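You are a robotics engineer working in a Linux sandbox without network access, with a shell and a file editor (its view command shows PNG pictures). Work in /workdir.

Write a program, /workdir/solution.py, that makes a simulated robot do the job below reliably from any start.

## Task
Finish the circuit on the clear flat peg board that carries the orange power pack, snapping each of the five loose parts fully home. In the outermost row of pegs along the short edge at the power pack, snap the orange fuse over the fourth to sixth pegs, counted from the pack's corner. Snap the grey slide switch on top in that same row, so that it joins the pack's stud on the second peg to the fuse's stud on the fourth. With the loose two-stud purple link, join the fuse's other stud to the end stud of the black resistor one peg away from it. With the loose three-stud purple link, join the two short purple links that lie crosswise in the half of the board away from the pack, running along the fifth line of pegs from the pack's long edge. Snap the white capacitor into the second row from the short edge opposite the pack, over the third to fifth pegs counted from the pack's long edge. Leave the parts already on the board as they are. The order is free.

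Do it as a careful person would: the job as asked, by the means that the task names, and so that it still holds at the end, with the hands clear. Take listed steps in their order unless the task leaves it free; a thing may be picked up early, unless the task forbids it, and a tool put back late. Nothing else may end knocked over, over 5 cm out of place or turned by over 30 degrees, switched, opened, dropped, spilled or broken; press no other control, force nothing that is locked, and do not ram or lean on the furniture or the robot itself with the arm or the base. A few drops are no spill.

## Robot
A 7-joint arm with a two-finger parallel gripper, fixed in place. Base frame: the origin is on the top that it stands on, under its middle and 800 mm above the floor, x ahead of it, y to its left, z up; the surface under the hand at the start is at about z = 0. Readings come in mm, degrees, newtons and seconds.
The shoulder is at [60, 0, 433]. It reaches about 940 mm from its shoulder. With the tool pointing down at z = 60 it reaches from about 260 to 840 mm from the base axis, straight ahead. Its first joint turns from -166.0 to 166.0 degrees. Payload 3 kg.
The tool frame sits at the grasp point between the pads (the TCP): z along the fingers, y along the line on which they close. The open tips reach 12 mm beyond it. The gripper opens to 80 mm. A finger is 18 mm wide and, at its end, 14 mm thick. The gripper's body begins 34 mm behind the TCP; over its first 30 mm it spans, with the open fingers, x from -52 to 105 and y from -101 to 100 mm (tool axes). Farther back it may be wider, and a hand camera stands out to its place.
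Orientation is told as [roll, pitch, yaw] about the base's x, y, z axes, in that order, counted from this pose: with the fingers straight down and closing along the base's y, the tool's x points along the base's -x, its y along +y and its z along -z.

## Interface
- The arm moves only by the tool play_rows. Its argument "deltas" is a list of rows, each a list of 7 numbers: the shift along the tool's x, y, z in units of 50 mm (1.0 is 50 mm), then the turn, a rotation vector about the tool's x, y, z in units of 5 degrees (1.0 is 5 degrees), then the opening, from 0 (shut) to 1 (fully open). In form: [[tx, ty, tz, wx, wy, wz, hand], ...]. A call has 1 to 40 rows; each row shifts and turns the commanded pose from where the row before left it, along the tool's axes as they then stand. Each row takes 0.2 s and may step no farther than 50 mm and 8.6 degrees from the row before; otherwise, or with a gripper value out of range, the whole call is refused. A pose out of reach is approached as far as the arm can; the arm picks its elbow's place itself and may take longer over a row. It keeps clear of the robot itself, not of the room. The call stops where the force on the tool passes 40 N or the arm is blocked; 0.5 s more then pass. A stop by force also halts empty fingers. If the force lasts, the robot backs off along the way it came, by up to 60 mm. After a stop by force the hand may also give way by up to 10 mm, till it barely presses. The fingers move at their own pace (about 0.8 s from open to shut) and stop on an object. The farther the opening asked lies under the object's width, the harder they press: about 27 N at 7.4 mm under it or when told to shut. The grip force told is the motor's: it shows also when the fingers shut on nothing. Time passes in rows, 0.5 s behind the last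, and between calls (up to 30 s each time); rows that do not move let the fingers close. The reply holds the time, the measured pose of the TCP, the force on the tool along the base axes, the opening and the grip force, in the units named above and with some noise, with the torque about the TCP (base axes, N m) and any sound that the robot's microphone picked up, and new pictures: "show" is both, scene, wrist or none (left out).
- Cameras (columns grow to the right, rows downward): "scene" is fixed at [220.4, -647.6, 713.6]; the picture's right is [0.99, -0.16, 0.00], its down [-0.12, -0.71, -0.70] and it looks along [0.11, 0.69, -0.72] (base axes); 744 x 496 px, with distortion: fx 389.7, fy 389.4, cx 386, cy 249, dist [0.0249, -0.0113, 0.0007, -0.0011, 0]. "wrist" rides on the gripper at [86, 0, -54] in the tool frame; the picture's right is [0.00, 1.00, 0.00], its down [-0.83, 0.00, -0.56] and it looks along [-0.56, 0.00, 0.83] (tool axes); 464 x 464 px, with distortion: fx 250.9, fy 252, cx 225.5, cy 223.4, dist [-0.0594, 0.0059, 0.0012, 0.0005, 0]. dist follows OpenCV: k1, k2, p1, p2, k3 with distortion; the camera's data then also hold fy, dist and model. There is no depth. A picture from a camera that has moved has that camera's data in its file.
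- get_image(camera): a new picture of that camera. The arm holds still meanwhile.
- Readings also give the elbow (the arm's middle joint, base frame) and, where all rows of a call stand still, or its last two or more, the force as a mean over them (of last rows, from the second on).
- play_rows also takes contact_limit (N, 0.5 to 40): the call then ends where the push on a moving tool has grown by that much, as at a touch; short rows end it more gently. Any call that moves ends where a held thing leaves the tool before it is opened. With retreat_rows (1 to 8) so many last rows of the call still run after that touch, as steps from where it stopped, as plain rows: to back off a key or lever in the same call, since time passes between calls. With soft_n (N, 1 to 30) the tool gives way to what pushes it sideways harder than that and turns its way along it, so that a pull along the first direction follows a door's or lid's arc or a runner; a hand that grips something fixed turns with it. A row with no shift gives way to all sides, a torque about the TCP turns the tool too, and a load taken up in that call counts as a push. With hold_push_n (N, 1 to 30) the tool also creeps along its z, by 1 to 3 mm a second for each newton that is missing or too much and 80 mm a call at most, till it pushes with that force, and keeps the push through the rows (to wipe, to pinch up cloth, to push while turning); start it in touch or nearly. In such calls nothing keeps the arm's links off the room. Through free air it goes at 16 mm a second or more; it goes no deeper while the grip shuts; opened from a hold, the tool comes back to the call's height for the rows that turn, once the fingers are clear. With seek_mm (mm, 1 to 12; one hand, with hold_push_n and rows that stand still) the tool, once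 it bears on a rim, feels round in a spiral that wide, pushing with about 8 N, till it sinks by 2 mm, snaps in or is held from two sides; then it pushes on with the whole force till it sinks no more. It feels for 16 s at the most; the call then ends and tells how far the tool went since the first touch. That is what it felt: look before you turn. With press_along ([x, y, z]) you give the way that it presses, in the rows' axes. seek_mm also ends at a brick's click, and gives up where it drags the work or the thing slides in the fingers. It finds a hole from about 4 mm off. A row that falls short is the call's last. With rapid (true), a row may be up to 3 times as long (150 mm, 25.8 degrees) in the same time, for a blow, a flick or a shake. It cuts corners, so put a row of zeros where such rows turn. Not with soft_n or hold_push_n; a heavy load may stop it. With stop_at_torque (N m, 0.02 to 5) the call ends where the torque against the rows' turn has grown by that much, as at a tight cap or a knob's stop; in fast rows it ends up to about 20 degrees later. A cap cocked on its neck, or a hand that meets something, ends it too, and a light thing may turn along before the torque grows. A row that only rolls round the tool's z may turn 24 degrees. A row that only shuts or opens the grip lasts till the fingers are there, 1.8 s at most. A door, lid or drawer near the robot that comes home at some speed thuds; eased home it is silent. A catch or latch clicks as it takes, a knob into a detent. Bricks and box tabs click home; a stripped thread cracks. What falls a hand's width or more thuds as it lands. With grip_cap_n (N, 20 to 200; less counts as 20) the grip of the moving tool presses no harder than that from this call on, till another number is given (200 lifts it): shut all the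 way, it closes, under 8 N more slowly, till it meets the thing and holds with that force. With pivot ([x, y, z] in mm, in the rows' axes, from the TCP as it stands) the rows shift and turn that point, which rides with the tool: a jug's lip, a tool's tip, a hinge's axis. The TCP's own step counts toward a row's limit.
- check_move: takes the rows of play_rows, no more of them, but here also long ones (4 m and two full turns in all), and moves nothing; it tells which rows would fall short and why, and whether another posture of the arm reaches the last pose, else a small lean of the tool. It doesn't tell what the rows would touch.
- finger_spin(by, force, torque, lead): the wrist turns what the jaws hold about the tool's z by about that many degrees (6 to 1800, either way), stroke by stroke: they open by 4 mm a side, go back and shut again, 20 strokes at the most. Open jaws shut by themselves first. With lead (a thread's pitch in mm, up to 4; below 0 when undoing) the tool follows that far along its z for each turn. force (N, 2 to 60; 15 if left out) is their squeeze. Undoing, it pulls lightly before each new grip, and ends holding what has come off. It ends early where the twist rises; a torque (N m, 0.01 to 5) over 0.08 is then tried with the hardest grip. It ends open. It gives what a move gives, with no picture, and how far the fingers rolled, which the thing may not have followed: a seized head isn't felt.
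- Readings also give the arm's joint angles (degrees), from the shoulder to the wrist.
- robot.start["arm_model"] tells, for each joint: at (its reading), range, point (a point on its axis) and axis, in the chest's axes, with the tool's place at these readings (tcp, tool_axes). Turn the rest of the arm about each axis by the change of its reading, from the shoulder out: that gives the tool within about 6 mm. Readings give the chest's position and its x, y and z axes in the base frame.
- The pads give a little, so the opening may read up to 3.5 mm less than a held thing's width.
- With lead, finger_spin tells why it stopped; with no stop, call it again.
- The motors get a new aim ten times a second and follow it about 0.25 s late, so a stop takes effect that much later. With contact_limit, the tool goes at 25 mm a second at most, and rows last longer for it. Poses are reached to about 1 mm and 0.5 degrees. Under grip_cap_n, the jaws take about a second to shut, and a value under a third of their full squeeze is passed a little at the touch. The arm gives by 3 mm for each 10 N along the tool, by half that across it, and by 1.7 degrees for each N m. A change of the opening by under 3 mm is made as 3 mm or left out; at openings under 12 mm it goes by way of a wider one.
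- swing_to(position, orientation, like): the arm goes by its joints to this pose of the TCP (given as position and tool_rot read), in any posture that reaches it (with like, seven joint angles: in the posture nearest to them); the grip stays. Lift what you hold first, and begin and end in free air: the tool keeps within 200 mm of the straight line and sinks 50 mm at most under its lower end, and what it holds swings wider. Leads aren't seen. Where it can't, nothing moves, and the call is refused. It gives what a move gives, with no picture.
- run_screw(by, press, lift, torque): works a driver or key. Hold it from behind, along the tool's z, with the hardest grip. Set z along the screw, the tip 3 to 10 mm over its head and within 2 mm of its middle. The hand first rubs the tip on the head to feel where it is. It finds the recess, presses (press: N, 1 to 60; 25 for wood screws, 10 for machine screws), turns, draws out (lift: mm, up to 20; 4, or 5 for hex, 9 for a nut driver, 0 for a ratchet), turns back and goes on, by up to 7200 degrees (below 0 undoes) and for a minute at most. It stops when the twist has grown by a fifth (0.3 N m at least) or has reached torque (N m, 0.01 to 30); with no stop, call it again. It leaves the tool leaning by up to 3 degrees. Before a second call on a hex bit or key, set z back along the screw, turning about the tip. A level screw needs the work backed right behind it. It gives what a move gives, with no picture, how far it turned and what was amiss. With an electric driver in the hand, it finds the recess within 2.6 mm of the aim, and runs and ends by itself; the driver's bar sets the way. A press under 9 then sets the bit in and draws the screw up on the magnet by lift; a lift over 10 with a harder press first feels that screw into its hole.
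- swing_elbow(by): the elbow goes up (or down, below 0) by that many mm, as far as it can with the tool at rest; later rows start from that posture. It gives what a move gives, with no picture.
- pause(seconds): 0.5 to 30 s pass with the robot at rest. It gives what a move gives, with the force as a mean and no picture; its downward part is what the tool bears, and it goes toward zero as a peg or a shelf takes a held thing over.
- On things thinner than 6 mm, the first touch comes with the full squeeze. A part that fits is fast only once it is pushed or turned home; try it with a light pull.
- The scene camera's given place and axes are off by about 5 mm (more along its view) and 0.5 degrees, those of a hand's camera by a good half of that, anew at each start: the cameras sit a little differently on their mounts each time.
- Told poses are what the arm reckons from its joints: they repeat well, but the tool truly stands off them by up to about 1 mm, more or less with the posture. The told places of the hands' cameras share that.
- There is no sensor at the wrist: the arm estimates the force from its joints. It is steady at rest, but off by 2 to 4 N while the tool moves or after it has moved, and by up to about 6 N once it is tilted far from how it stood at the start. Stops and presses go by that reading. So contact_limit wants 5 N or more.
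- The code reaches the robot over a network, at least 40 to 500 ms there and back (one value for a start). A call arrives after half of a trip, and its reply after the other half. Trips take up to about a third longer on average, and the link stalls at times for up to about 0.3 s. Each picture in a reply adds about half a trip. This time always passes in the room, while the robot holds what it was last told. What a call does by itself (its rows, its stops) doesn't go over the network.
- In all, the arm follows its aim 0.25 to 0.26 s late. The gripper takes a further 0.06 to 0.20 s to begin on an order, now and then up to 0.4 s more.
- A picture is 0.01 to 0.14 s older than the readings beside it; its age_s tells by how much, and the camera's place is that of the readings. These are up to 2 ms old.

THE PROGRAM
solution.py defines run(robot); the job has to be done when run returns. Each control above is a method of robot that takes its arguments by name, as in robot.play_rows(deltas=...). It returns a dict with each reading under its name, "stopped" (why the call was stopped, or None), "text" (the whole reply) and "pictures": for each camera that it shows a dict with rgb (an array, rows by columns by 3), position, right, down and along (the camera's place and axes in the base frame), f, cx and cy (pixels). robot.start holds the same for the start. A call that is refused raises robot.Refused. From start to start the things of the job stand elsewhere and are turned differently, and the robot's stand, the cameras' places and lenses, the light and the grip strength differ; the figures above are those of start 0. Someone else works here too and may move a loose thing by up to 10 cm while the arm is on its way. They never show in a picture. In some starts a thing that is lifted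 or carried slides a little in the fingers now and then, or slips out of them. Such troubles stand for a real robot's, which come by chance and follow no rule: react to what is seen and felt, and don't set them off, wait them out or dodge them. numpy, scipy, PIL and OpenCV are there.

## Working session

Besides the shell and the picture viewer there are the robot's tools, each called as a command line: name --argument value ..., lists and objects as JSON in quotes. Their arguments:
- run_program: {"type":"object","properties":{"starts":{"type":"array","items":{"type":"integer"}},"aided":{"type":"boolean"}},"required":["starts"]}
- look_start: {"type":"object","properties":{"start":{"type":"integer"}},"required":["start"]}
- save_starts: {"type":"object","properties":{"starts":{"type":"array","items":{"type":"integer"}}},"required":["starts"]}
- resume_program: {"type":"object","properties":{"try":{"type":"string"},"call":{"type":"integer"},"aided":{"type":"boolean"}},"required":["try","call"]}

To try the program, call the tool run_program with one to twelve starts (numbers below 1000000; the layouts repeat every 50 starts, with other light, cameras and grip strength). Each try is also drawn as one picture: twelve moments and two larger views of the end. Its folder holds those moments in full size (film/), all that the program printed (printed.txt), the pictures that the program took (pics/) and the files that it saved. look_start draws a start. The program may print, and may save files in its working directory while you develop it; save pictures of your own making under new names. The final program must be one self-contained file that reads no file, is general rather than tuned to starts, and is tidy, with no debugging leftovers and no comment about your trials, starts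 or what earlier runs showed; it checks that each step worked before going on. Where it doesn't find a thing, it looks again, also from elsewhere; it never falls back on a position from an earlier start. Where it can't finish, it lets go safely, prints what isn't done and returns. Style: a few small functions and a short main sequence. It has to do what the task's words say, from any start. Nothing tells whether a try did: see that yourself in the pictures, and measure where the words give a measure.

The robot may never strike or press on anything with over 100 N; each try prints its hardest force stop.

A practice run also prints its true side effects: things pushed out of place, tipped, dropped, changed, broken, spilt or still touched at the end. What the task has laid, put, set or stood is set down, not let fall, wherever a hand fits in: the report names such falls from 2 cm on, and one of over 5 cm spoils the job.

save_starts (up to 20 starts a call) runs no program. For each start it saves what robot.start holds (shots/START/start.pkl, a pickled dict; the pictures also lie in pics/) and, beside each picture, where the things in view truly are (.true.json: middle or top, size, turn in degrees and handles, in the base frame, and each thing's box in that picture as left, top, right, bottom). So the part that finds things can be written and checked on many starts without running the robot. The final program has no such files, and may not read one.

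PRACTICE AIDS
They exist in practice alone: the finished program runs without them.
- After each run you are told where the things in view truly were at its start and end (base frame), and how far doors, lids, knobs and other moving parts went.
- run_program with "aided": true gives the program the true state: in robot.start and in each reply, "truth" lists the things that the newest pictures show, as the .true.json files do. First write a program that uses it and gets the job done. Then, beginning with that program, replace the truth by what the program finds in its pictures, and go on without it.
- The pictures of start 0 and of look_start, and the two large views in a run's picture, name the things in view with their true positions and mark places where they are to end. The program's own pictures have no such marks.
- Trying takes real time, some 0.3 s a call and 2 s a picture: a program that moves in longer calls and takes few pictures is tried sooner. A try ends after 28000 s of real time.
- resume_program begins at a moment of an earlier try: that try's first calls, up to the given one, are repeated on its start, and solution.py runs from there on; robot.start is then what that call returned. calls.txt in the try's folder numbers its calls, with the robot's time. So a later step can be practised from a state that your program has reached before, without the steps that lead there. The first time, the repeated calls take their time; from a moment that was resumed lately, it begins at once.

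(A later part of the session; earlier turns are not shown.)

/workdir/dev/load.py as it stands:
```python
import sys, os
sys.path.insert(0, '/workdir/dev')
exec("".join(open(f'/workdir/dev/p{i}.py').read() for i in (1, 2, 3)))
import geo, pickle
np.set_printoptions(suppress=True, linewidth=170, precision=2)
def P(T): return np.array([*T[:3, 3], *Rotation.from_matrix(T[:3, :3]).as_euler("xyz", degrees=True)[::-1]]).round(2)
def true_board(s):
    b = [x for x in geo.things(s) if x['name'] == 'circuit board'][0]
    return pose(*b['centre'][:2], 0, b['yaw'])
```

```bash
cd /workdir; cat dev/p1.py
```

```text
"""Snaps five loose parts into the clear peg board that carries the power pack.

Lengths are in mm, angles in degrees, and a pose is a 4 x 4 matrix. The board's frame lies on the
table under its middle, with y along the long edge and the pack in the corner of negative x and y.
A part's frame lies under its middle, with x along it. The hand's frame lies at the grasp point,
with z up the fingers and the camera on the side of negative x.
"""
import re
from collections import namedtuple
from functools import lru_cache
from itertools import islice

import cv2
import numpy as np
from numpy.linalg import inv, norm
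from scipy import ndimage
from scipy.optimize import least_squares
from scipy.spatial import cKDTree
from scipy.spatial.transform import Rotation

Kind = namedtuple("Kind", "length width studs colour ink least", defaults=[None])
Grip = namedtuple("Grip", "at side skew lean across cant high", defaults=[0] * 7)
Seat = namedtuple("Seat", "name x y turn layer grip press after", defaults=[Grip(), 0, None])

PURPLE, ORANGE, BLACK, GREY = (105, 40, 100), (235, 120, 50), (45, 50, 50), (115, 128, 125)
WHITE, SILVER, YELLOW = (215, 215, 210), (170, 170, 170), (225, 170, 90)
KINDS = {
    "two-stud link": Kind(42, 13, (-14, 14), PURPLE, None, (0.58, 0.54)),
    "three-stud link": Kind(70, 13, (-28, 0, 28), PURPLE, None, (0.58, 0.54)),
    "fuse": Kind(78, 22, (-28, 28), ORANGE, BLACK, (0.6, 0.45)),
    "switch": Kind(78, 22, (-28, 28), GREY, WHITE, (0.6, 0.33)),
    "capacitor": Kind(78, 22, (-28, 28), WHITE, BLACK, (0.6, 0.58)),
    "resistor": Kind(78, 22, (-28, 28), BLACK, WHITE),
    "tapped resistor": Kind(78, 22, (-28, 0, 28), BLACK, WHITE),
}
FITTED = [
    Seat("resistor", 56, -70, 90, 1), Seat("tapped resistor", 28, -70, 90, 1),
    Seat("tapped resistor", 56, 14, 90, 1), Seat("tapped resistor", -28, 14, 90, 1),
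    Seat("three-stud link", -28, -42, 0, 1), Seat("two-stud link", -42, -70, 0, 1),
    Seat("two-stud link", 14, 14, 0, 1), Seat("two-stud link", 42, 70, 0, 1),
    Seat("two-stud link", -28, -28, 90, 2), Seat("two-stud link", 28, -84, 90, 2),
    Seat("two-stud link", 56, -28, 90, 2),
]
WANTED = [
    Seat("fuse", 28, -126, 0, 1, grip=Grip(-24, high=1)),
    Seat("switch", -28, -126, 0, 2, press=-8, after="fuse"),
    Seat("capacitor", 0, 98, 0, 1),
    Seat("two-stud link", 56, -112, 90, 2, grip=Grip(-4), after="fuse"),
    Seat("three-stud link", 28, 42, 90, 2),
]
BOARD = np.array([97.5, 139.5])  # half its size
PLATE, BODY, STUD = 4.5, 7.5, 2.5  # heights of a part's foot on the board, of the part and of a stud or peg
BLOCKS = [(0, 0, 100, 142, 2.5), (-70, -112, 26, 27, 32), (-88, -98, 32, 45, 72)]  # board, pack, lead: middle, half size, height
FINE = 4  # samples per mm in close matching
BLUR = 0.7  # the camera's blur in pixels

SHOULDER = np.array([60.0, 0.0])
WRIST = (0, 0, 207)
REACH = (305, 760)  # distances of the wrist from the shoulder at which the hand works well
FINE_REACH = 748  # the farthest for fitting a part
TWIST = (-108, 200)  # the wrist's range about the line from the shoulder
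TIP = 11.8  # from the grasp point to the fingertips
GAP = 2.8  # the fingertips stay this far above a held part's foot, clear of the pegs
SAFE = 95  # height at which the empty hand clears all on the board
CARRY = 30  # height of a carried part's foot, clear of the parts on the board
PALM = ([(x, y, 34) for x in (-35, 0, 35) for y in range(-105, 106, 15)]
        + [(x, y, z) for x, z in ((-110, 34), (-70, 34), (52, 40), (52, 150), (52, 210), (52, 270)) for y in (-25, 0, 25)])
HANDLES = np.array(sorted(([x, y, PLATE] for x in range(-91, 92, 7) for y in range(-112, 113, 28)), key=norm))
ROLL = (50, -24)  # how far the hand can lean either way at the table
ROLL_REACH = (497, 565)  # distances from the shoulder at which it can
TRIES = 8
SHIFTS = sorted(np.mgrid[-350:351:10, -350:351:10].reshape(2, -1).T, key=norm)


class Setback(Exception):
    """A step didn't work out."""


# Geometry

def pose(x=0.0, y=0.0, z=0.0, yaw=0.0, pitch=0.0, roll=0.0):
    T = np.eye(4)
    T[:3, :3] = Rotation.from_euler("xyz", [roll, pitch, yaw], degrees=True).as_matrix()
    T[:3, 3] = x, y, z
    return T


def apply(T, points):
    return np.asarray(points, float) @ T[:3, :3].T + T[:3, 3]


def heading(T):
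    return np.degrees(np.arctan2(T[1, 0], T[0, 0]))


def wrap(angle, middle=0.0):
    return (angle - middle + 180) % 360 - 180 + middle


def seated(seat):
    """The pose in the board's frame of a part that is home."""
    return pose(seat.x, seat.y, PLATE + (seat.layer - 1) * BODY, seat.turn)


def grid(half_x, half_y, scale):
    nx, ny = round(half_x * scale), round(half_y * scale)
    y, x = np.mgrid[-ny:ny + 1, -nx:nx + 1] / scale
    return np.dstack([x, y, 0 * x])


def outline(name, T, points):
    """Signed distance of points from the eight-sided outline of a part that lies at T."""
    kind = KINDS[name]
    x, y, _ = np.moveaxis(abs(apply(inv(T), points)), -1, 0)
    dx, dy = x - kind.length / 2, y - kind.width / 2
    return np.maximum(np.maximum(dx, dy), (dx + dy + 0.275 * kind.width) / np.sqrt(2))


def spine(name, T):
    """Points along the middle line of a part that lies at T."""
    return apply(T, [[x, 0, 0] for x in np.linspace(-0.5, 0.5, 5) * KINDS[name].length])


def apart(name, T, other):
    """How far a part that lies at T is beside another pose at the most, whichever way round it lies."""
    line = spine(name, other)
    return min(norm((spine(name, T) - way)[:, :2], axis=1).max() for way in (line, line[::-1]))


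def relief(name, T, points):
    """How high a part that lies at T stands at points or close beside them."""
    x, y, _ = apply(inv(T), points).T
    on_stud = np.any([np.hypot(x - at, y) < 5 for at in KINDS[name].studs], 0)
    return (outline(name, T, points) < 2.5) * (T[2, 3] + BODY + STUD * on_stud)


def fingers(hand, opening):
    """Points all over the fingers' ends."""
    across = opening / 2 + np.linspace(0, 14, 4)
    return apply(hand, [[x, y, z] for x in np.linspace(-9, 9, 5) for y in (*across, *-across) for z in (-TIP, -2, 8)])


def gripping(grip):
    """The hand's pose in the frame of a part that it grips; a leaning hand has its lowest corner at the place."""
    place = pose(grip.at, grip.across, yaw=grip.side + grip.skew)
    return place @ pose(-grip.lean / 5.5, 0, GAP + grip.high + grip.lean / 10, pitch=grip.lean, roll=grip.cant) @ pose(z=TIP)


def pinching(lean):
    """The pose of a leaning hand whose fingertips just clear the table, at a link that lies across at the origin."""
    return pose(z=7.3, pitch=lean) @ pose(-2.2, 0, TIP - 2.2)


def grips(name):
    """Ways to grip a part by its sides, or a link by its ends. Gripped askew or canted, it turns square as the fingers shut."""
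    steps = int(KINDS[name].length / 6) - 2
    ways = [Grip(3 * step) for step in range(-steps, steps + 1)]
    ways += [Grip(side=90, across=across) for across in (-8, -4, 0, 4, 8) if "link" in name]
    ways = [way._replace(lean=lean) for way in ways for lean in (0, 12, 24, 32, 40)]
    ways += [Grip(skew=skew) for skew in (-40, -20, 20, 40)] + [Grip(cant=cant) for cant in (-5, 5)]
    return [way._replace(side=way.side + turn) for way in ways for turn in (0, 180)]


def span(name, grip):
    return KINDS[name].length if grip.side % 180 else KINDS[name].width


def opening_for(name, grip):
    return span(name, grip) + 8 + 0.8 * abs(grip.skew)


def is_bare(points, margin):
    """Which points of the board stay clear of all parts, also when the circuit is finished."""
    return np.all([outline(seat.name, seated(seat), points) > margin for seat in FITTED + WANTED], 0)


def off_board(board, points):
    """Signed distance of points from the board's outline."""
    return (abs(apply(inv(board), points)[..., :2]) - BOARD).max(-1)


# Seeing

class View:
    """A picture with its camera; mount is the correction to the camera's told pose."""

    def __init__(self, picture, mount=np.eye(4), on_hand=True):
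        self.rgb = np.asarray(picture["rgb"], np.float32)
        self.told = np.eye(4)
        self.told[:3] = np.column_stack([picture[k] for k in ("right", "down", "along", "position")])
        self.camera = self.told @ mount
        self.focal = np.array([picture["f"], picture.get("fy", picture["f"])])
        self.centre = np.array([picture["cx"], picture["cy"]])
        self.dist = picture.get("dist", np.zeros(5))
        self.clear = np.zeros(self.rgb.shape[:2], np.uint8)
        self.clear[3:-3, 3:-3] = 1
        if on_hand:
            self.clear[round(self.centre[1] + 0.24 * self.focal[1]):] = 0

    def project(self, points):
        local = apply(inv(self.camera), points)
        x, y = np.moveaxis(np.clip(local[..., :2] / np.maximum(local[..., 2:], 1e-3), -3, 3), -1, 0)
        r2 = np.minimum(x * x + y * y, 4.0)
        k1, k2, p1, p2, k3 = self.dist
        gain = 1 + r2 * (k1 + r2 * (k2 + r2 * k3))
        u = x * gain + 2 * p1 * x * y + p2 * (r2 + 2 * x * x)
        v = y * gain + 2 * p2 * x * y + p1 * (r2 + 2 * y * y)
        return np.stack([u, v], -1) * self.focal + self.centre

    def pixels(self, points):
        """The rows and the columns of points."""
        u, v = np.moveaxis(self.project(points).round().clip(0, np.array(self.clear.shape[::-1]) - 1).astype(int), -1, 0)
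        return v, u

    def shows(self, points):
        return self.clear[self.pixels(points)] > 0

    def mask(self, name, T, clear):
        """Marks the pixels of a part as fit or unfit for use."""
        x, y = KINDS[name].length / 2 + 4, KINDS[name].width / 2 + 6
        corners = self.project(apply(T, [[x, y, BODY], [x, -y, BODY], [-x, -y, BODY], [-x, y, BODY]]))
        cv2.fillConvexPoly(self.clear, corners.astype(np.int32), int(clear))

    def sample(self, points):
        pixels = self.project(points).astype(np.float32)
        return cv2.remap(self.rgb, pixels, None, cv2.INTER_CUBIC, borderMode=cv2.BORDER_REPLICATE)

    def purple(self, points):
        """For each point: 1 if it looks purple, -1 if it doesn't, 0 if the view doesn't show it."""
        r, g, b = np.moveaxis(np.log(cv2.GaussianBlur(self.rgb, (0, 0), 0.8) + 20), -1, 0)
        hue = np.minimum(r - g - np.median(r - g), 1.5 * (b - g - np.median(b - g)))
        return np.where(hue[self.pixels(points)] > 0.14, 1, -1) * self.shows(points)


def paint(image, points, name, T, scale):
    """Draws the top face of a part that lies at T into an image whose pixels lie at points."""
    kind = KINDS[name]
    x, y, _ = np.moveaxis(apply(inv(T), points), -1, 0)

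    def fill(distance, colour):
        cover = np.clip(0.5 - distance * scale, 0, 1)[..., None]
        image[:] = image * (1 - cover) + cover * colour

    def bar(at, half_x, half_y):
        return np.maximum(abs(x - at) - half_x, abs(y) - half_y)

    edge = outline(name, T, points)
    if kind.ink:
        fill(edge, WHITE)
        fill(edge + 1.0, kind.colour)
        for at in (-21.25, 21.25):
            fill(bar(at, 0.4, 7.7), kind.ink)
    else:
        fill(edge, kind.colour)
        for at in np.add.outer(kind.studs[1:], (-17, -14, -11)).ravel():
            fill(bar(at, 0.7, 4.6), YELLOW)
    if name == "switch":
        fill(bar(0, 9, 4.5), BLACK)
    for at in kind.studs:
        fill(np.hypot(x - at, y) - 4.5, SILVER)


def tones(image, wide):
    """Local contrast in brightness and in two hues, free of exposure, shadow and colour cast."""
    r, g, b = np.moveaxis(np.log(np.maximum(image, 0) + 20), -1, 0)
    tone = np.dstack([(r + g + b) / 3, 3 * ((r + b) / 2 - g), 1.5 * (r - b)]).astype(np.float32)
    return cv2.GaussianBlur(tone, (0, 0), 0.6) - cv2.GaussianBlur(tone, (0, 0), wide)


@lru_cache(None)
def pattern(name, yaw, ground):
    """The tones of the board or of a part as seen from afar, and where they count."""
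    step, half = (4, 152) if name == "board" else (2, 60)
    points = apply(pose(yaw=-yaw), grid(half, half, 1))
    x, y, _ = np.moveaxis(points, -1, 0)
    image = np.full(points.shape, ground, np.float32)
    if name == "board":
        image[(abs(x + 70) < 23) & (abs(y + 112) < 24) | (abs(x + 81) < 12) & (abs(y + 86) < 26)] = ORANGE
        for seat in FITTED:
            paint(image, points, seat.name, seated(seat), 1)
        inside = (abs(x) < 100) & (abs(y + 20) < 125)
    else:
        paint(image, points, name, pose(), 1)
        if name == "capacitor":
            image[(abs(x) < 20) & (abs(y) < 2)] = 150
        inside = outline(name, pose(), points) < 10
    mask = inside[::step, ::step].astype(np.float32)
    image = tones(cv2.GaussianBlur(image, (0, 0), 1.3)[::step, ::step], 4.5) * mask[..., None]
    return image / norm(image), mask


def spot(view, name, height):
    """Rough poses at which the board or a part may lie in a view, best first, each with its score."""
    step, yaws = (4, range(0, 360, 5)) if name == "board" else (2, range(0, 180, 10))
    middle = SHOULDER if name == "board" else view.camera[:2, 3]
    points = apply(pose(*middle, height), grid(250 * step, 250 * step, 1 / step))
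    detail = np.sqrt(abs(np.linalg.det(np.stack(np.gradient(view.project(points), axis=(0, 1)), -1))))
    valid = view.shows(points) & (detail > 0.4) & (detail < 20)
    if not valid.any():
        return []
    left, top, w, h = cv2.boundingRect(valid.astype(np.uint8))
    valid, points = valid[top:top + h, left:left + w], points[top:top + h, left:left + w]
    image = tones(view.sample(points), 4.5) * valid[..., None]
    energy = (image ** 2).sum(-1) + 0.04 ** 2
    best, turn = np.zeros(valid.shape), np.zeros(valid.shape)
    for yaw in yaws:
        for ground in (135, 330) if name == "capacitor" else (150,):
            model, mask = pattern(name, yaw, ground)
            score = sum(cv2.filter2D(image[..., c], -1, model[..., c], borderType=0) for c in range(3))
            score /= np.sqrt(cv2.filter2D(energy, -1, mask))
            turn[score > best] = yaw
            best = np.maximum(best, score)
    tops = (best == cv2.dilate(best, np.ones((21, 21)))) & (best > 0.25) & valid
    hits = [(score, pose(x, y, 0, yaw)) for score, (x, y, _), yaw in zip(best[tops], points[tops], turn[tops])]
    return sorted(hits, key=lambda hit: -hit[0])


def edges(image):
    """Edge strength and direction, the same whichever side is the brighter."""
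    gy, gx = np.gradient(cv2.GaussianBlur(np.sqrt(np.maximum(image, 0)), (0, 0), 1.0), axis=(0, 1))
    field = np.dstack([(gx * gx - gy * gy).sum(-1), (2 * gx * gy).sum(-1)])
    return (field / (norm(field, axis=-1, keepdims=True) + 1e-9) ** 0.65).astype(np.float32)


@lru_cache(None)
def face(name, margin, scale):
    points = grid(KINDS[name].length / 2 + margin, KINDS[name].width / 2 + margin, scale)
    image = np.full(points.shape, 140 if scale == FINE else 100, np.float32)
    paint(image, points, name, pose(), scale)
    return image


def expected_edges(view, name, T, at, margin, scale):
    """The edges of a part's face, blurred as the view blurs them at a place along it."""
    pixels = view.project(apply(T, [[at, 0, BODY], [at + 1, 0, BODY], [at, 1, BODY]]))
    blur = np.minimum(BLUR * scale / (norm(pixels[1:] - pixels[0], axis=1) + 1e-6), 10)
    return edges(cv2.GaussianBlur(face(name, margin, scale), (0, 0), blur[0], sigmaY=blur[1]))


def seen_edges(view, name, T, margin, scale):
    points = grid(KINDS[name].length / 2 + margin, KINDS[name].width / 2 + margin, scale)
    return edges(view.sample(apply(T @ pose(z=BODY), points)))


def match(seen, model):
    """The best score of the model in what is seen, and its offset from the middle in samples."""
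    scores = cv2.matchTemplate(seen, model, cv2.TM_CCORR_NORMED)
    j, i = np.unravel_index(scores.argmax(), scores.shape)
    if not (0 < i < scores.shape[1] - 1 and 0 < j < scores.shape[0] - 1):
        return 0.0, np.zeros(2)
    top = [(a - c) / (2 * (a - 2 * b + c) - 1e-9) for a, b, c in (scores[j, i - 1:i + 2], scores[j - 1:j + 2, i])]
    return scores[j, i], np.array([i, j]) + top - (np.array(scores.shape[::-1]) - 1) / 2


def shape_fit(view, name, T):
    """Turns and shifts a rough pose till the part's edges match best; gives the score and the pose."""
    model = expected_edges(view, name, T, 0, 7, 2)
    fits = []
    for yaw in range(-45, 46, 3):
        score, shift = match(seen_edges(view, name, T @ pose(yaw=yaw), 17, 2), model)
        fits.append((score, T @ pose(yaw=yaw) @ pose(*shift / 2)))
    return max(fits, key=lambda fit: fit[0])


def is_underside(view, name, T):
    """Whether a link is plain purple where its face has stripes."""
    stripes = [[at - 14 + x, y, BODY] for at in KINDS[name].studs[1:] for x in (-2, 0, 2) for y in (-2, 0, 2)]
    return view.purple(apply(T, stripes)).sum() > 0


def likeness(views, name, T):
    """How well a part's edges match, on average, in the views that show its face."""
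    shown = [view for view in views if view.shows(spine(name, T)).all() and not is_underside(view, name, T)]
    scores = [match(seen_edges(view, name, T, 6, 2), expected_edges(view, name, T, 0, 3, 2))[0] for view in shown]
    return sum(scores) / max(len(scores), 2)


def resembles(views, name, T):
    """Whether the views show a part at T. A link has to be purple, and not just one half of a longer link."""
    bands = [[at - x, y, BODY] for at in KINDS[name].studs[1:] for x in (6.5, 21.5) for y in range(-4, 5, 2)]
    if "link" in name and sum(view.purple(apply(T, bands)).sum() for view in views) <= 0:
        return False
    longer = [1.1 * likeness(views, "three-stud link", T @ pose(x)) for x in (-14, 14) if name == "two-stud link"]
    return likeness(views, name, T) > max([0.46] + longer)


def is_on_edge(views, name, T):
    """Whether a link rests on one of its long edges, with its face aslant."""
    flat, *aslant = (likeness(views, name, T @ pose(z=BODY, roll=roll) @ pose(z=-BODY)) for roll in (0, -45, 45))
    return max(aslant) > flat


def recognise(view, name, wanted):
    """The whole parts of a kind in a view, at poses that are wanted, as (score, pose), best first."""
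    kind, found = KINDS[name], []
    ends = [[side * (kind.length / 2 + 10), 0, BODY] for side in (-1, 1)]
    for tone, rough in [hit for hit in spot(view, name, 5) if hit[0] > kind.least[0] and wanted(hit[1])][:4]:
        shape, T = shape_fit(view, name, rough)
        if shape > kind.least[1] and view.shows(apply(T, ends)).all() and not is_underside(view, name, T):
            found.append((tone + shape, T))
    return sorted(found, key=lambda hit: -hit[0])


def stray_link(views, name, place, known, wanted):
    """The rough pose of a link at wanted points near a place, whichever face is up, that isn't known; or None."""
    for view in views:
        for other, T in known:
            if "link" in other:
                view.mask(other, T, False)
    points = apply(pose(*place[:2, 3]), [grid(120, 120, 0.6) + (0, 0, z) for z in range(2, 34, 2)])
    votes = np.array([view.purple(points) for view in views])
    purple = (votes.sum(0) >= 2) & wanted(points[0])
    lumps = ndimage.label(ndimage.binary_dilation(purple, iterations=4))[0] * purple
    sizes = np.bincount(lumps[purple], minlength=1)
    if sizes.max() < 20:
        return None
    lump = points[lumps == sizes.argmax()]
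    x, y, z = lump.mean(0)
    dx, dy = np.linalg.eigh(np.cov(lump[:, :2].T))[1][:, 1]
    turn = wrap(2 * np.degrees(np.arctan2(dy, dx)), 2 * heading(place)) / 2
    T = pose(x, y, max(z - 9, 0), turn)
    along, across, _ = apply(inv(T), points[(votes > 0).sum(0) >= 2]).T
    ends = np.percentile(along[(abs(along) < 0.8 * KINDS[name].length) & (abs(across) < 4)], (2, 98))
    share = np.ptp(ends) / KINDS[name].length
    return T @ pose(ends.mean() * (share < 1.1)) if share > 0.4 else None


def marks(name):
    """The studs and printed lines of a part: place along it, half length and half width."""
    kind = KINDS[name]
    lines = [(at, 2, 12.5) for at in (-21.25, 21.25)] if kind.ink else [(at - 14, 5.5, 7.5) for at in kind.studs[1:]]
    return lines + [(at, 5.5, 5.5) for at in kind.studs]


def sight(view, parts, T, play):
    """Seeks each open mark of parts, given in the frame T, within play; gives rows of place, pixel and score."""
    found = []
    for name, place in parts:
        seen = seen_edges(view, name, T @ place, 3 + play, FINE)
        for at, half_x, half_y in marks(name):
            point = apply(place, [at, 0, BODY])
            covered = any(above[2, 3] > place[2, 3] and outline(other, above, point) < 5 for other, above in parts)
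            if covered or not view.shows(apply(T @ place, [[at - half_x, 0, BODY], [at + half_x, 0, BODY]])).all():
                continue
            model = expected_edges(view, name, T @ place, at, 3, FINE)
            left, right = (round(model.shape[1] // 2 + (at + side * half_x) * FINE) for side in (-1, 1))
            top, bottom = (round(model.shape[0] // 2 + side * half_y * FINE) for side in (-1, 1))
            more = 2 * play * FINE + 1
            score, shift = match(seen[top:bottom + more, left:right + more], model[top:bottom + 1, left:right + 1])
            found.append([*point, *view.project(apply(T @ place, [at, 0, BODY] + np.append(shift / FINE, 0))), score])
    return np.reshape(found, (-1, 6))


def refine(views, parts, T, freedom, plays, mount_freedom=np.zeros(6)):
    """Fits the frame T of some parts, and the camera's mount if it is free, to the parts' marks.

    The freedoms tell how far each pose may be off. Gives the frame and, for each view, which marks agree.
    """
    scale = np.concatenate([freedom, mount_freedom])
    cameras = [view.camera for view in views]

    def misses(change):
        for view, camera, found in zip(views, cameras, sightings):
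            view.camera = camera @ pose(*(change * scale)[6:])
            yield view.project(apply(T @ pose(*(change * scale)[:6]), found[:, :3])) - found[:, 3:5]

    def residuals(change, tolerance):
        weights = np.maximum(np.concatenate(sightings)[:, 5:] - 0.3, 0.01) / 0.2
        miss = np.concatenate(list(misses(change)))
        return np.append(weights * miss / (1 + (norm(miss, axis=1, keepdims=True) / tolerance) ** 2) ** 0.45, change)

    change = np.zeros(12)
    for play in plays:
        sightings = [sight(view, parts, T @ pose(*(change * scale)[:6]), play) for view in views]
        for tolerance in (10.0, 3.0, 1.0):
            change = least_squares(residuals, change, args=[tolerance]).x
        agree = [(norm(miss, axis=1) < 1.6) & (found[:, 5] > 0.4) for miss, found in zip(misses(change), sightings)]
    return T @ pose(*(change * scale)[:6]), agree


def dark_places(views, board):
    """Places round the board where the views show something dark in place of the bare table."""
    points = apply(pose(*board[:2, 3]), grid(600, 600, 0.1))
    shown = np.array([view.shows(points) for view in views])
    greys = np.array([cv2.medianBlur(view.sample(points).mean(-1).clip(0, 255).astype(np.uint8), 5) for view in views])
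    votes = (np.where(greys > 0.55 * np.median(greys[shown]), 1, -1) * shown).sum(0)
    return points[(votes < 0) & (off_board(board, points) > 10)]
```

```bash
cd /workdir; cat dev/dbg.py; cat dev/x8.py; cat tmp/pr2.py; python3 tmp/pr2.py 064 | cut -c1-400 | head -80
```

```text
# ---- development log (never in the final program)
import pickle, sys, traceback
np.set_printoptions(suppress=True, linewidth=170, precision=2)
_log = []
def L(*a): _log.append(" ".join(str(x) for x in a))
def P(T): return np.array([*T[:3, 3], *Rotation.from_matrix(T[:3, :3]).as_euler("xyz", degrees=True)[::-1]]).round(2)
def _who():
    f = sys._getframe(2); out = []
    while f and f.f_code.co_name != "run" and len(out) < 4:
        if f.f_code.co_name not in ("play", "<genexpr>", "<listcomp>", "w"): out.append(f.f_code.co_name)
        f = f.f_back
    return "/".join(out[::-1])
_KEYS = ('t','position','tool_rot','force','moment','gripper_width','grip_force','joint angles','elbow','chest position','chest axes')
class Spy:
    def __init__(s, r): s.r = r; s.start = r.start; s.Refused = r.Refused; s.n = 0; s.tip = None; s.last = r.start
    def __getattr__(s, k):
        def call(**kw):
            s.n += 1
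            o = getattr(s.r, k)(**kw)
            if k == "get_image":
                pickle.dump({"pic": o["pictures"][kw["camera"]], "truth": o.get("truth"), "read": {x: s.last[x] for x in _KEYS}}, open(f"v{s.n:03d}.pkl", "wb"))
                L(f"#{s.n} {_who()} PIC", kw["camera"])
                tip = [f"{x['name'][:5]} {x['centre']} t{x['tilt']}" for x in o.get("truth") or [] if ("link" in x["name"] or "module" in x["name"]) and x.get("tilt", 0) > 45 and x["centre"][2] < 35]
                if tip and tip != getattr(s, "tip", None): L("   DROP-TRUTH", *tip); s.tip = tip
                for x in o.get("truth") or []:
                    if x["name"] in ("circuit board", "slide switch module", "fuse module", "capacitor module", "upper medium link") and TRUTH: L("      T", x["name"], x.get("centre"), x.get("yaw"), x.get("tilt"))
            elif "position" in o:
                s.last = o
                extra = [l[:160] for l in o["text"].split("\n") if l.split(":")[0] not in _KEYS and not l.startswith(("joints allow", "truth", "stopped"))]
                L(f"#{s.n} {_who()} t{o['t']}", o["position"], o["tool_rot"], "F", o["force"], "w", o["gripper_width"], o["grip_force"], (o["stopped"] or "")[:100], *extra)
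            else:
                L(f"#{s.n} {_who()}", k, o["text"][:400])
            return o
        return call
TRUTH = False
_refine = refine
def refine(views, parts, T, freedom, plays, mount_freedom=np.zeros(6)):
    out, agree = _refine(views, parts, T, freedom, plays, mount_freedom)
    if len(views) == 1 or len(parts) > 1: L("   refine", parts[0][0] if len(parts) == 1 else "board", P(out), "d", P(inv(T) @ out), [f"{a.sum()}/{len(a)}" for a in agree], P(inv(views[0].told) @ views[0].camera) if np.any(mount_freedom) else "")
    return out, agree
_recognise = recognise
def recognise(view, name, *a):
    out = _recognise(view, name, *a)
    if out: L("   seen", name, [(round(float(s), 2), P(T)[:4].round().tolist()) for s, T in out])
    return out
_search_closely = Bench.search_closely
def search_closely(self, name, place):
    _search_closely(self, name, place)
    L("   ON BOARD", name, *([P(self.loose[name])[:5].round(1), "rel", P(inv(self.board) @ self.loose[name])[:4].round(), "TIPPED" * bool(self.tipped)] if name in self.loose else [None]))
Bench.search_closely = search_closely
_pick = Bench.pick
def pick(self, name, T, grip):
    L("   PICK", name, tuple(grip), "trouble", round(self.trouble(name, T, grip), 1))
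    _pick(self, name, T, grip)
Bench.pick = pick
_roll_over = Bench.roll_over
def roll_over(self, name, T):
    L("   ROLL", name, P(T)[:4].round(1))
    _roll_over(self, name, T)
Bench.roll_over = roll_over
def _init(self, *a):
    Exception.__init__(self, *a); L("!! SETBACK", *a); print("#", _spy.n, end=" ")
Setback.__init__ = _init
_run = run
def run(robot):
    global _spy
    _spy = Spy(robot)
    try: _run(_spy)
    except Exception: L(traceback.format_exc()); print(traceback.format_exc()[-600:])
    finally: open("log.txt", "w").write("\n".join(_log) + "\n")

# ---- development: takes over in the middle of an earlier try (aided)
TN={'two-stud link':'short link','three-stud link':'upper medium link','fuse':'fuse module','switch':'slide switch module','capacitor':'capacitor module'}
_truths = []
_look = Bench.look
def look(self):
    o = self.arm.robot.get_image(camera="wrist"); _truths.extend(x for x in o["truth"] if "centre" in x)
    return View(o["pictures"]["wrist"], self.mount)
Bench.look = look
_survey = Bench.survey
ONLY = ("two-stud link",)
def survey(self):
    search, self.search = self.search, lambda *a: None
    self.arm.open(80); _survey(self); self.search = search
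    near = lambda x, s: norm(np.array(x["centre"]) - (self.board @ seated(s) @ pose(z=5))[:3, 3]) < 4
    for s in WANTED:
        if any(x["name"] == TN[s.name] and near(x, s) for x in _truths):
            self.fitted.append(s); self.tried[s] = 0; self.arm.snaps += 1; self.loose.pop(s.name, None)
    for s in self.open_seats():
        xs = [x for x in _truths if x["name"] == TN[s.name] and x["centre"][2] < 40 and not any(near(x, f) for f in self.fitted)]
        if xs:
            self.touched[s.name] = self.loose[s.name] = pose(*xs[0]["centre"][:2], 30, xs[0]["yaw"] + 90) @ pose(4, 3)
            if xs[0]["tilt"] == 0 and xs[0]["centre"][2] < 7: self.loose[s.name] = at_height(self.loose[s.name], 0)
        if s.name not in ONLY: self.tried[s] = 0
    self.bearings += [polar(T)[1] for T in self.loose.values()]
    print("fitted", [s.name for s in self.fitted[len(FITTED):]])
Bench.survey = survey
import glob,re,sys
import numpy as np
exec(open('/workdir/dev/load.py').read())
rows=[]
for f in sorted(sum((glob.glob(f'runs/{p}*/log.txt') for p in sys.argv[1:]),[])):
    name='?'; seq=[]; out=[]; tag=''; fresh=False
    for l in open(f):
        m=re.match(r'   refine (.*?) \[(.*?)\] d \[(.*?)\]',l)
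        if m and m[1]!='board': name=m[1]; d=np.array(m[3].split(),float); dd=d
        if 'place/touch' in l: fresh=True
        if 'miss/look' in l: tag=''
        if 'secure/look' in l: tag='S'
        if re.search(r'press(/touch)? t',l):
            F=eval(re.search(r'F (\[.*?\])',l)[1])[2]; h=re.search(r'heard: ([a-z, ]*)',l); h=re.sub(r' ?stops.*| ?mean.*','',h[1]).strip() if h else ''
            seq.append((F,h))
        elif seq:
            ev=''.join(f"[{h}@{'back' if i==len(seq)-1 else round(F)}]" for i,(F,h) in enumerate(seq) if h)
            out.append(f"{tag or name[:3]}{ev or '-'}")
            if fresh: rows.append((name,abs(dd[1])+abs(np.radians(dd[3]))*KINDS[name].studs[-1],abs(np.radians(dd[3]))*KINDS[name].studs[-1],dd[0],f.split('/')[1],ev)); fresh=False
            seq=[]
    if f.split('/')[1][:3]>='064': print(f.split('/')[1][4:],*out[:22])
for n in [w.name for w in WANTED]:
    rs=sorted([r for r in rows if r[0]==n],key=lambda r:-r[1]); a=np.array([r[1] for r in rs]); print(n,len(a),np.percentile(a,[50,75,90]).round(2),*[f"{r[1]:.1f}/{r[2]:.1f}/x{r[3]:.1f}{r[5] or '-'}" for r in rs[:7]])
start153 fus[snap@16] swi[snap@17][pop@back] S[snap@15] two[snap@16] cap[snap@18] thr[snap@14]
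start156 cap[snap@16] thr[snap@16] fus[snap@19] swi- swi[snap@8] two[snap@15]
start157 fus[snap@15] swi[snap@13] two[snap@13] cap[snap@15] thr[snap@13]
start159 fus[snap@15] swi[snap@18] cap[snap@18] two[snap@13] thr[snap@14]
start162 cap[snap@18] thr[snap@15] fus[snap@17] swi[snap@17] two[pop, pop@18] two- two- two[snap@back] S[pop@1] S- S- S- S- S- S[pop@3] S[snap@21] S- S- S- S- S- S-
start164 fus[snap@18] swi[snap@18] two[snap@14] cap[snap@19] thr[snap@17]
start165 fus[snap@15] swi- swi[snap@18] cap[snap@19] two[snap@15] thr[snap@15]
start167 fus[snap@2] swi[snap@12] cap[snap@17] two[snap@14] thr[snap@14]
start168 fus[snap@18] swi[snap@16] two[snap@17] thr[snap@14] cap[snap@17]
start169 fus[snap@18] swi[snap@16] cap[snap@20] two[snap@12] thr[snap@13]
fuse 10 [0.19 0.25 0.28] 0.5/0.2/x0.1[snap@19] 0.3/0.1/x0.3[snap@18] 0.3/0.0/x0.4[snap@18] 0.2/0.1/x0.1[snap@16] 0.2/0.1/x-0.0[snap@17] 0.2/0.0/x0.5[snap@15] 0.1/0.0/x-0.1[snap@15]
switch 10 [0.21 0.36 0.44] 0.5/0.1/x-0.5[snap@13] 0.4/0.1/x0.1[snap@17] 0.4/0.1/x-0.2[snap@16] 0.3/0.3/x-0.6[snap@12] 0.3/0.2/x-0.5[snap@17][pop@back] 0.1/0.0/x-0.0[snap@18] 0.1/0.1/x-0.0[snap@16]
capacitor 10 [0.52 0.76 0.95] 1.4/0.8/x-0.3[snap@15] 0.9/0.7/x-0.3[snap@16] 0.8/0.4/x0.1[snap@18] 0.7/0.3/x-0.3[snap@17] 0.6/0.2/x-0.0[snap@19] 0.4/0.0/x-0.3[snap@18] 0.4/0.2/x-0.3[snap@18]
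two-stud link 10 [0.41 0.46 0.57] 1.3/1.2/x-0.7[pop, pop@18] 0.5/0.1/x0.5[snap@14] 0.5/0.0/x-0.4[snap@12] 0.4/0.2/x-0.1[snap@14] 0.4/0.1/x-0.2[snap@17] 0.4/0.0/x-0.4[snap@15] 0.3/0.1/x-0.5[snap@15]
three-stud link 10 [0.43 0.53 0.61] 0.6/0.3/x-0.5[snap@14] 0.6/0.3/x-0.2[snap@13] 0.5/0.5/x-0.0[snap@16] 0.5/0.5/x-0.5[snap@15] 0.5/0.0/x0.3[snap@14] 0.4/0.2/x0.1[snap@17] 0.4/0.1/x-0.1[snap@14]
```

```bash
cd /workdir; python3 dev/L.py 064_start162 | cut -c1-220 | head -190
```

```text
 ON BOARD capacitor [560.2 221.2 0. 90. -0.3] rel [179. 21. 0. -0.] 
#220 snap/push/press t407.9 [641.0 8.2 31.7] [0.3 0.2 -88.5] F [-0.1 0.5 2.8] w 13.3 0.1 stopped in row 2: the force on the tool passed its limit at 40 N (the readings ar
#282 snap/push/press t500.9 [626.1 100.5 31.9] [0.1 -0.3 1.6] F [2.6 1.1 18.2] w 0.0 31.6 heard: pop pop 
#352 secure/push/press/touch t598.0 [627.1 101.1 32.0] [0.0 0.2 1.6] F [0.8 -0.3 1.0] w 0.0 32.2 TOUCH12 heard: pop 
#492 secure/push/press t785.3 [645.8 9.4 31.8] [0.2 0.1 -88.6] F [-0.6 -0.3 3.1] w 13.0 0.7 stopped in row 2: the force on the tool passed its limit at 40 N (the readings
!! SETBACK a part has come loose
#722 secure/push/press t1094.8 [634.0 101.9 32.6] [0.0 -0.1 1.1] F [0.2 1.0 2.1] w 0.0 0.0 stopped in row 2: the force on the tool passed its limit at 40 N (the readings 
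#725 secure/push/press t1099.0 [634.7 103.3 56.0] [0.0 -0.1 1.1] F [0.6 0.0 -0.4] w 0.0 0.0 heard: pop 
#780 secure/push/press t1174.4 [650.7 10.0 31.8] [0.0 0.1 -88.6] F [1.2 0.5 3.2] w 13.0 0.0 heard: pop 
#806 secure/push/press t1208.3 [650.0 9.0 47.2] [0.0 0.0 -89.1] F [0.2 0.6 -0.5] w 13.0 0.1 heard: pop 
#824 secure/push/press t1233.3 [426.4 41.5 28.5] [0.2 -0.3 -89.1] F [1.1 0.6 0.8] w 0.0 32.0 stopped in row 2: the force on the tool passed its limit at 40 N (the reading
#832 secure/push/press t1242.8 [426.2 41.6 28.5] [0.6 -0.3 -89.1] F [0.6 0.5 0.3] w 0.0 31.5 stopped in row 2: the force on the tool passed its limit at 40 N (the reading
#839 secure/push/press t1251.2 [426.3 41.6 28.5] [1.0 -0.3 -89.2] F [1.3 1.2 0.3] w 0.0 31.9 stopped in row 2: the force on the tool passed its limit at 40 N (the reading
!! SETBACK a part has come loose
!! SETBACK a part has come loose
#1392 secure/push/press t1999.9 [658.2 10.8 46.7] [-0.1 0.3 -89.2] F [0.6 0.4 -0.7] w 13.0 0.1 heard: pop 
!! SETBACK a part has come loose
#1691 secure/push/press t2401.4 [664.0 12.1 31.9] [0.3 0.0 -88.9] F [-1.7 1.5 19.1] w 13.0 0.0 heard: pop 
!! SETBACK a part has come loose
#1866 secure/push/press/touch t2639.7 [651.5 103.9 32.1] [0.0 -0.1 1.1] F [1.6 0.9 1.6] w 0.0 31.8 TOUCH10 heard: pop 
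#1983 secure/push/press t2796.6 [668.6 12.3 31.8] [0.4 0.0 -89.4] F [-0.5 -0.9 18.7] w 13.0 0.1 heard: pop 
!! SETBACK a part has come loose
#2276 secure/push/press t3192.0 [672.5 11.6 31.7] [0.3 0.2 -88.8] F [-1.0 0.8 18.9] w 13.0 0.3 heard: pop 
!! SETBACK a part has come loose
#2582 secure/push/press t3620.3 [651.6 3.9 31.8] [0.3 0.0 -88.3] F [-2.1 -1.2 15.7] w 13.0 0.5 heard: pop 
!! SETBACK a part has come loose
#2914 secure/push/press t4095.8 [655.4 15.6 31.8] [0.3 0.0 -87.9] F [-1.3 0.4 18.5] w 13.0 0.2 heard: pop 
!! SETBACK a part has come loose
#3144 secure/push/press t4406.5 [642.7 107.7 32.5] [-0.1 -0.1 1.5] F [1.3 -1.1 2.2] w 0.0 0.0 stopped in row 2: the force on the tool passed its limit at 40 N (the readin
!! SETBACK a part has come loose
#3394 secure/push/press t4743.0 [648.0 108.0 32.3] [0.3 0.1 1.4] F [0.9 0.2 2.5] w 0.0 0.0 stopped in row 2: the force on the tool passed its limit at 40 N (the readings 
#3506 secure/push/press t4893.1 [667.4 18.0 31.7] [0.4 -0.1 -87.7] F [0.4 -0.7 14.7] w 13.0 0.1 heard: pop 
!! SETBACK a part has come loose
#3802 secure/push/press t5295.3 [672.6 18.4 31.6] [0.3 0.1 -88.1] F [-0.7 0.4 20.4] w 13.0 0.1 heard: pop 
#3936 secure/push/press t5476.3 [504.4 77.9 35.0] [0.0 -1.4 1.6] F [0.8 -0.7 4.7] w 0.0 0.0 stopped in row 2: the force on the tool passed its limit at 40 N (the readings
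!! SETBACK a part has come loose
#3982 secure/push/press t5538.2 [658.3 110.7 33.4] [0.2 -0.2 1.5] F [1.2 -0.8 4.3] w 0.0 0.3 stopped in row 2: the force on the tool passed its limit at 40 N (the reading
#4135 secure/push/press t5754.6 [650.6 20.9 31.8] [0.3 0.1 -87.8] F [-1.2 0.4 22.9] w 13.0 0.0 heard: pop 
#4208 secure/push/press/touch t5854.6 [635.1 112.7 32.1] [0.1 0.1 2.2] F [-1.1 -0.3 7.3] w 0.0 31.4 TOUCH11 heard: pop 
!! SETBACK a part has come loose
#4342 secure/push/press t6034.4 [635.9 112.9 32.1] [-0.1 -0.1 1.9] F [-1.1 -3.4 12.5] w 3.2 0.1 stopped in row 2: the force on the tool passed its limit at 40 N (the read
!! SETBACK a part has come loose
#4745 secure/push/press t6576.4 [663.2 23.3 32.0] [0.4 0.1 -87.8] F [-1.1 2.5 19.7] w 13.0 0.0 heard: pop 
#4849 secure/push/press t6717.9 [494.2 81.0 35.0] [0.1 -0.3 1.9] F [1.1 -0.1 2.5] w 0.0 0.1 stopped in row 2: the force on the tool passed its limit at 40 N (the readings
!! SETBACK a part has come loose
!! SETBACK a part has come loose
#5187 return_board/slide_board/drag t7180.1 [587.9 55.0 19.0] [1.1 0.0 96.5] F [-2.3 -1.1 6.6] w 0.0 30.8 stopped in row 26: the force on the tool passed its limit at 46 
!! SETBACK the board isnt back in its place
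#5201 return_board/slide_board/drag t7206.2 [587.9 55.7 19.0] [1.3 0.1 96.0] F [-3.3 0.1 4.3] w 0.0 31.6 stopped in row 7: the force on the tool passed its limit at 47 N 
!! SETBACK the board isnt back in its place
#5215 return_board/slide_board/drag t7232.3 [587.9 56.0 19.1] [1.4 0.1 95.6] F [-3.3 0.4 5.8] w 0.0 29.6 stopped in row 8: the force on the tool passed its limit at 49 N 
!! SETBACK the board isnt back in its place
#5229 return_board/slide_board/drag t7258.5 [588.2 55.9 19.1] [1.0 0.1 96.0] F [-2.8 -0.1 5.6] w 0.0 28.4 stopped in row 7: the force on the tool passed its limit at 45 N
!! SETBACK the board isnt back in its place
#5243 return_board/slide_board/drag t7285.4 [587.8 55.6 18.9] [1.0 -0.2 96.0] F [-2.5 0.3 4.7] w 0.0 32.3 stopped in row 7: the force on the tool passed its limit at 48 N
!! SETBACK the board isnt back in its place
#5257 return_board/slide_board/drag t7312.1 [587.8 55.8 19.0] [1.4 -0.1 96.0] F [-3.3 -0.3 5.1] w 0.0 28.4 stopped in row 7: the force on the tool passed its limit at 48 
!! SETBACK the board isnt back in its place
#5271 return_board/slide_board/drag t7338.7 [588.0 55.8 19.0] [1.4 -0.1 95.9] F [-4.3 -1.7 5.2] w 0.0 31.7 stopped in row 7: the force on the tool passed its limit at 49 
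!! SETBACK the board isnt back in its place
#5285 return_board/slide_board/drag t7365.2 [588.0 55.2 19.1] [1.5 0.0 96.0] F [-3.9 0.0 4.8] w 0.0 29.0 stopped in row 7: the force on the tool passed its limit at 49 N 
!! SETBACK the board isnt back in its place
```

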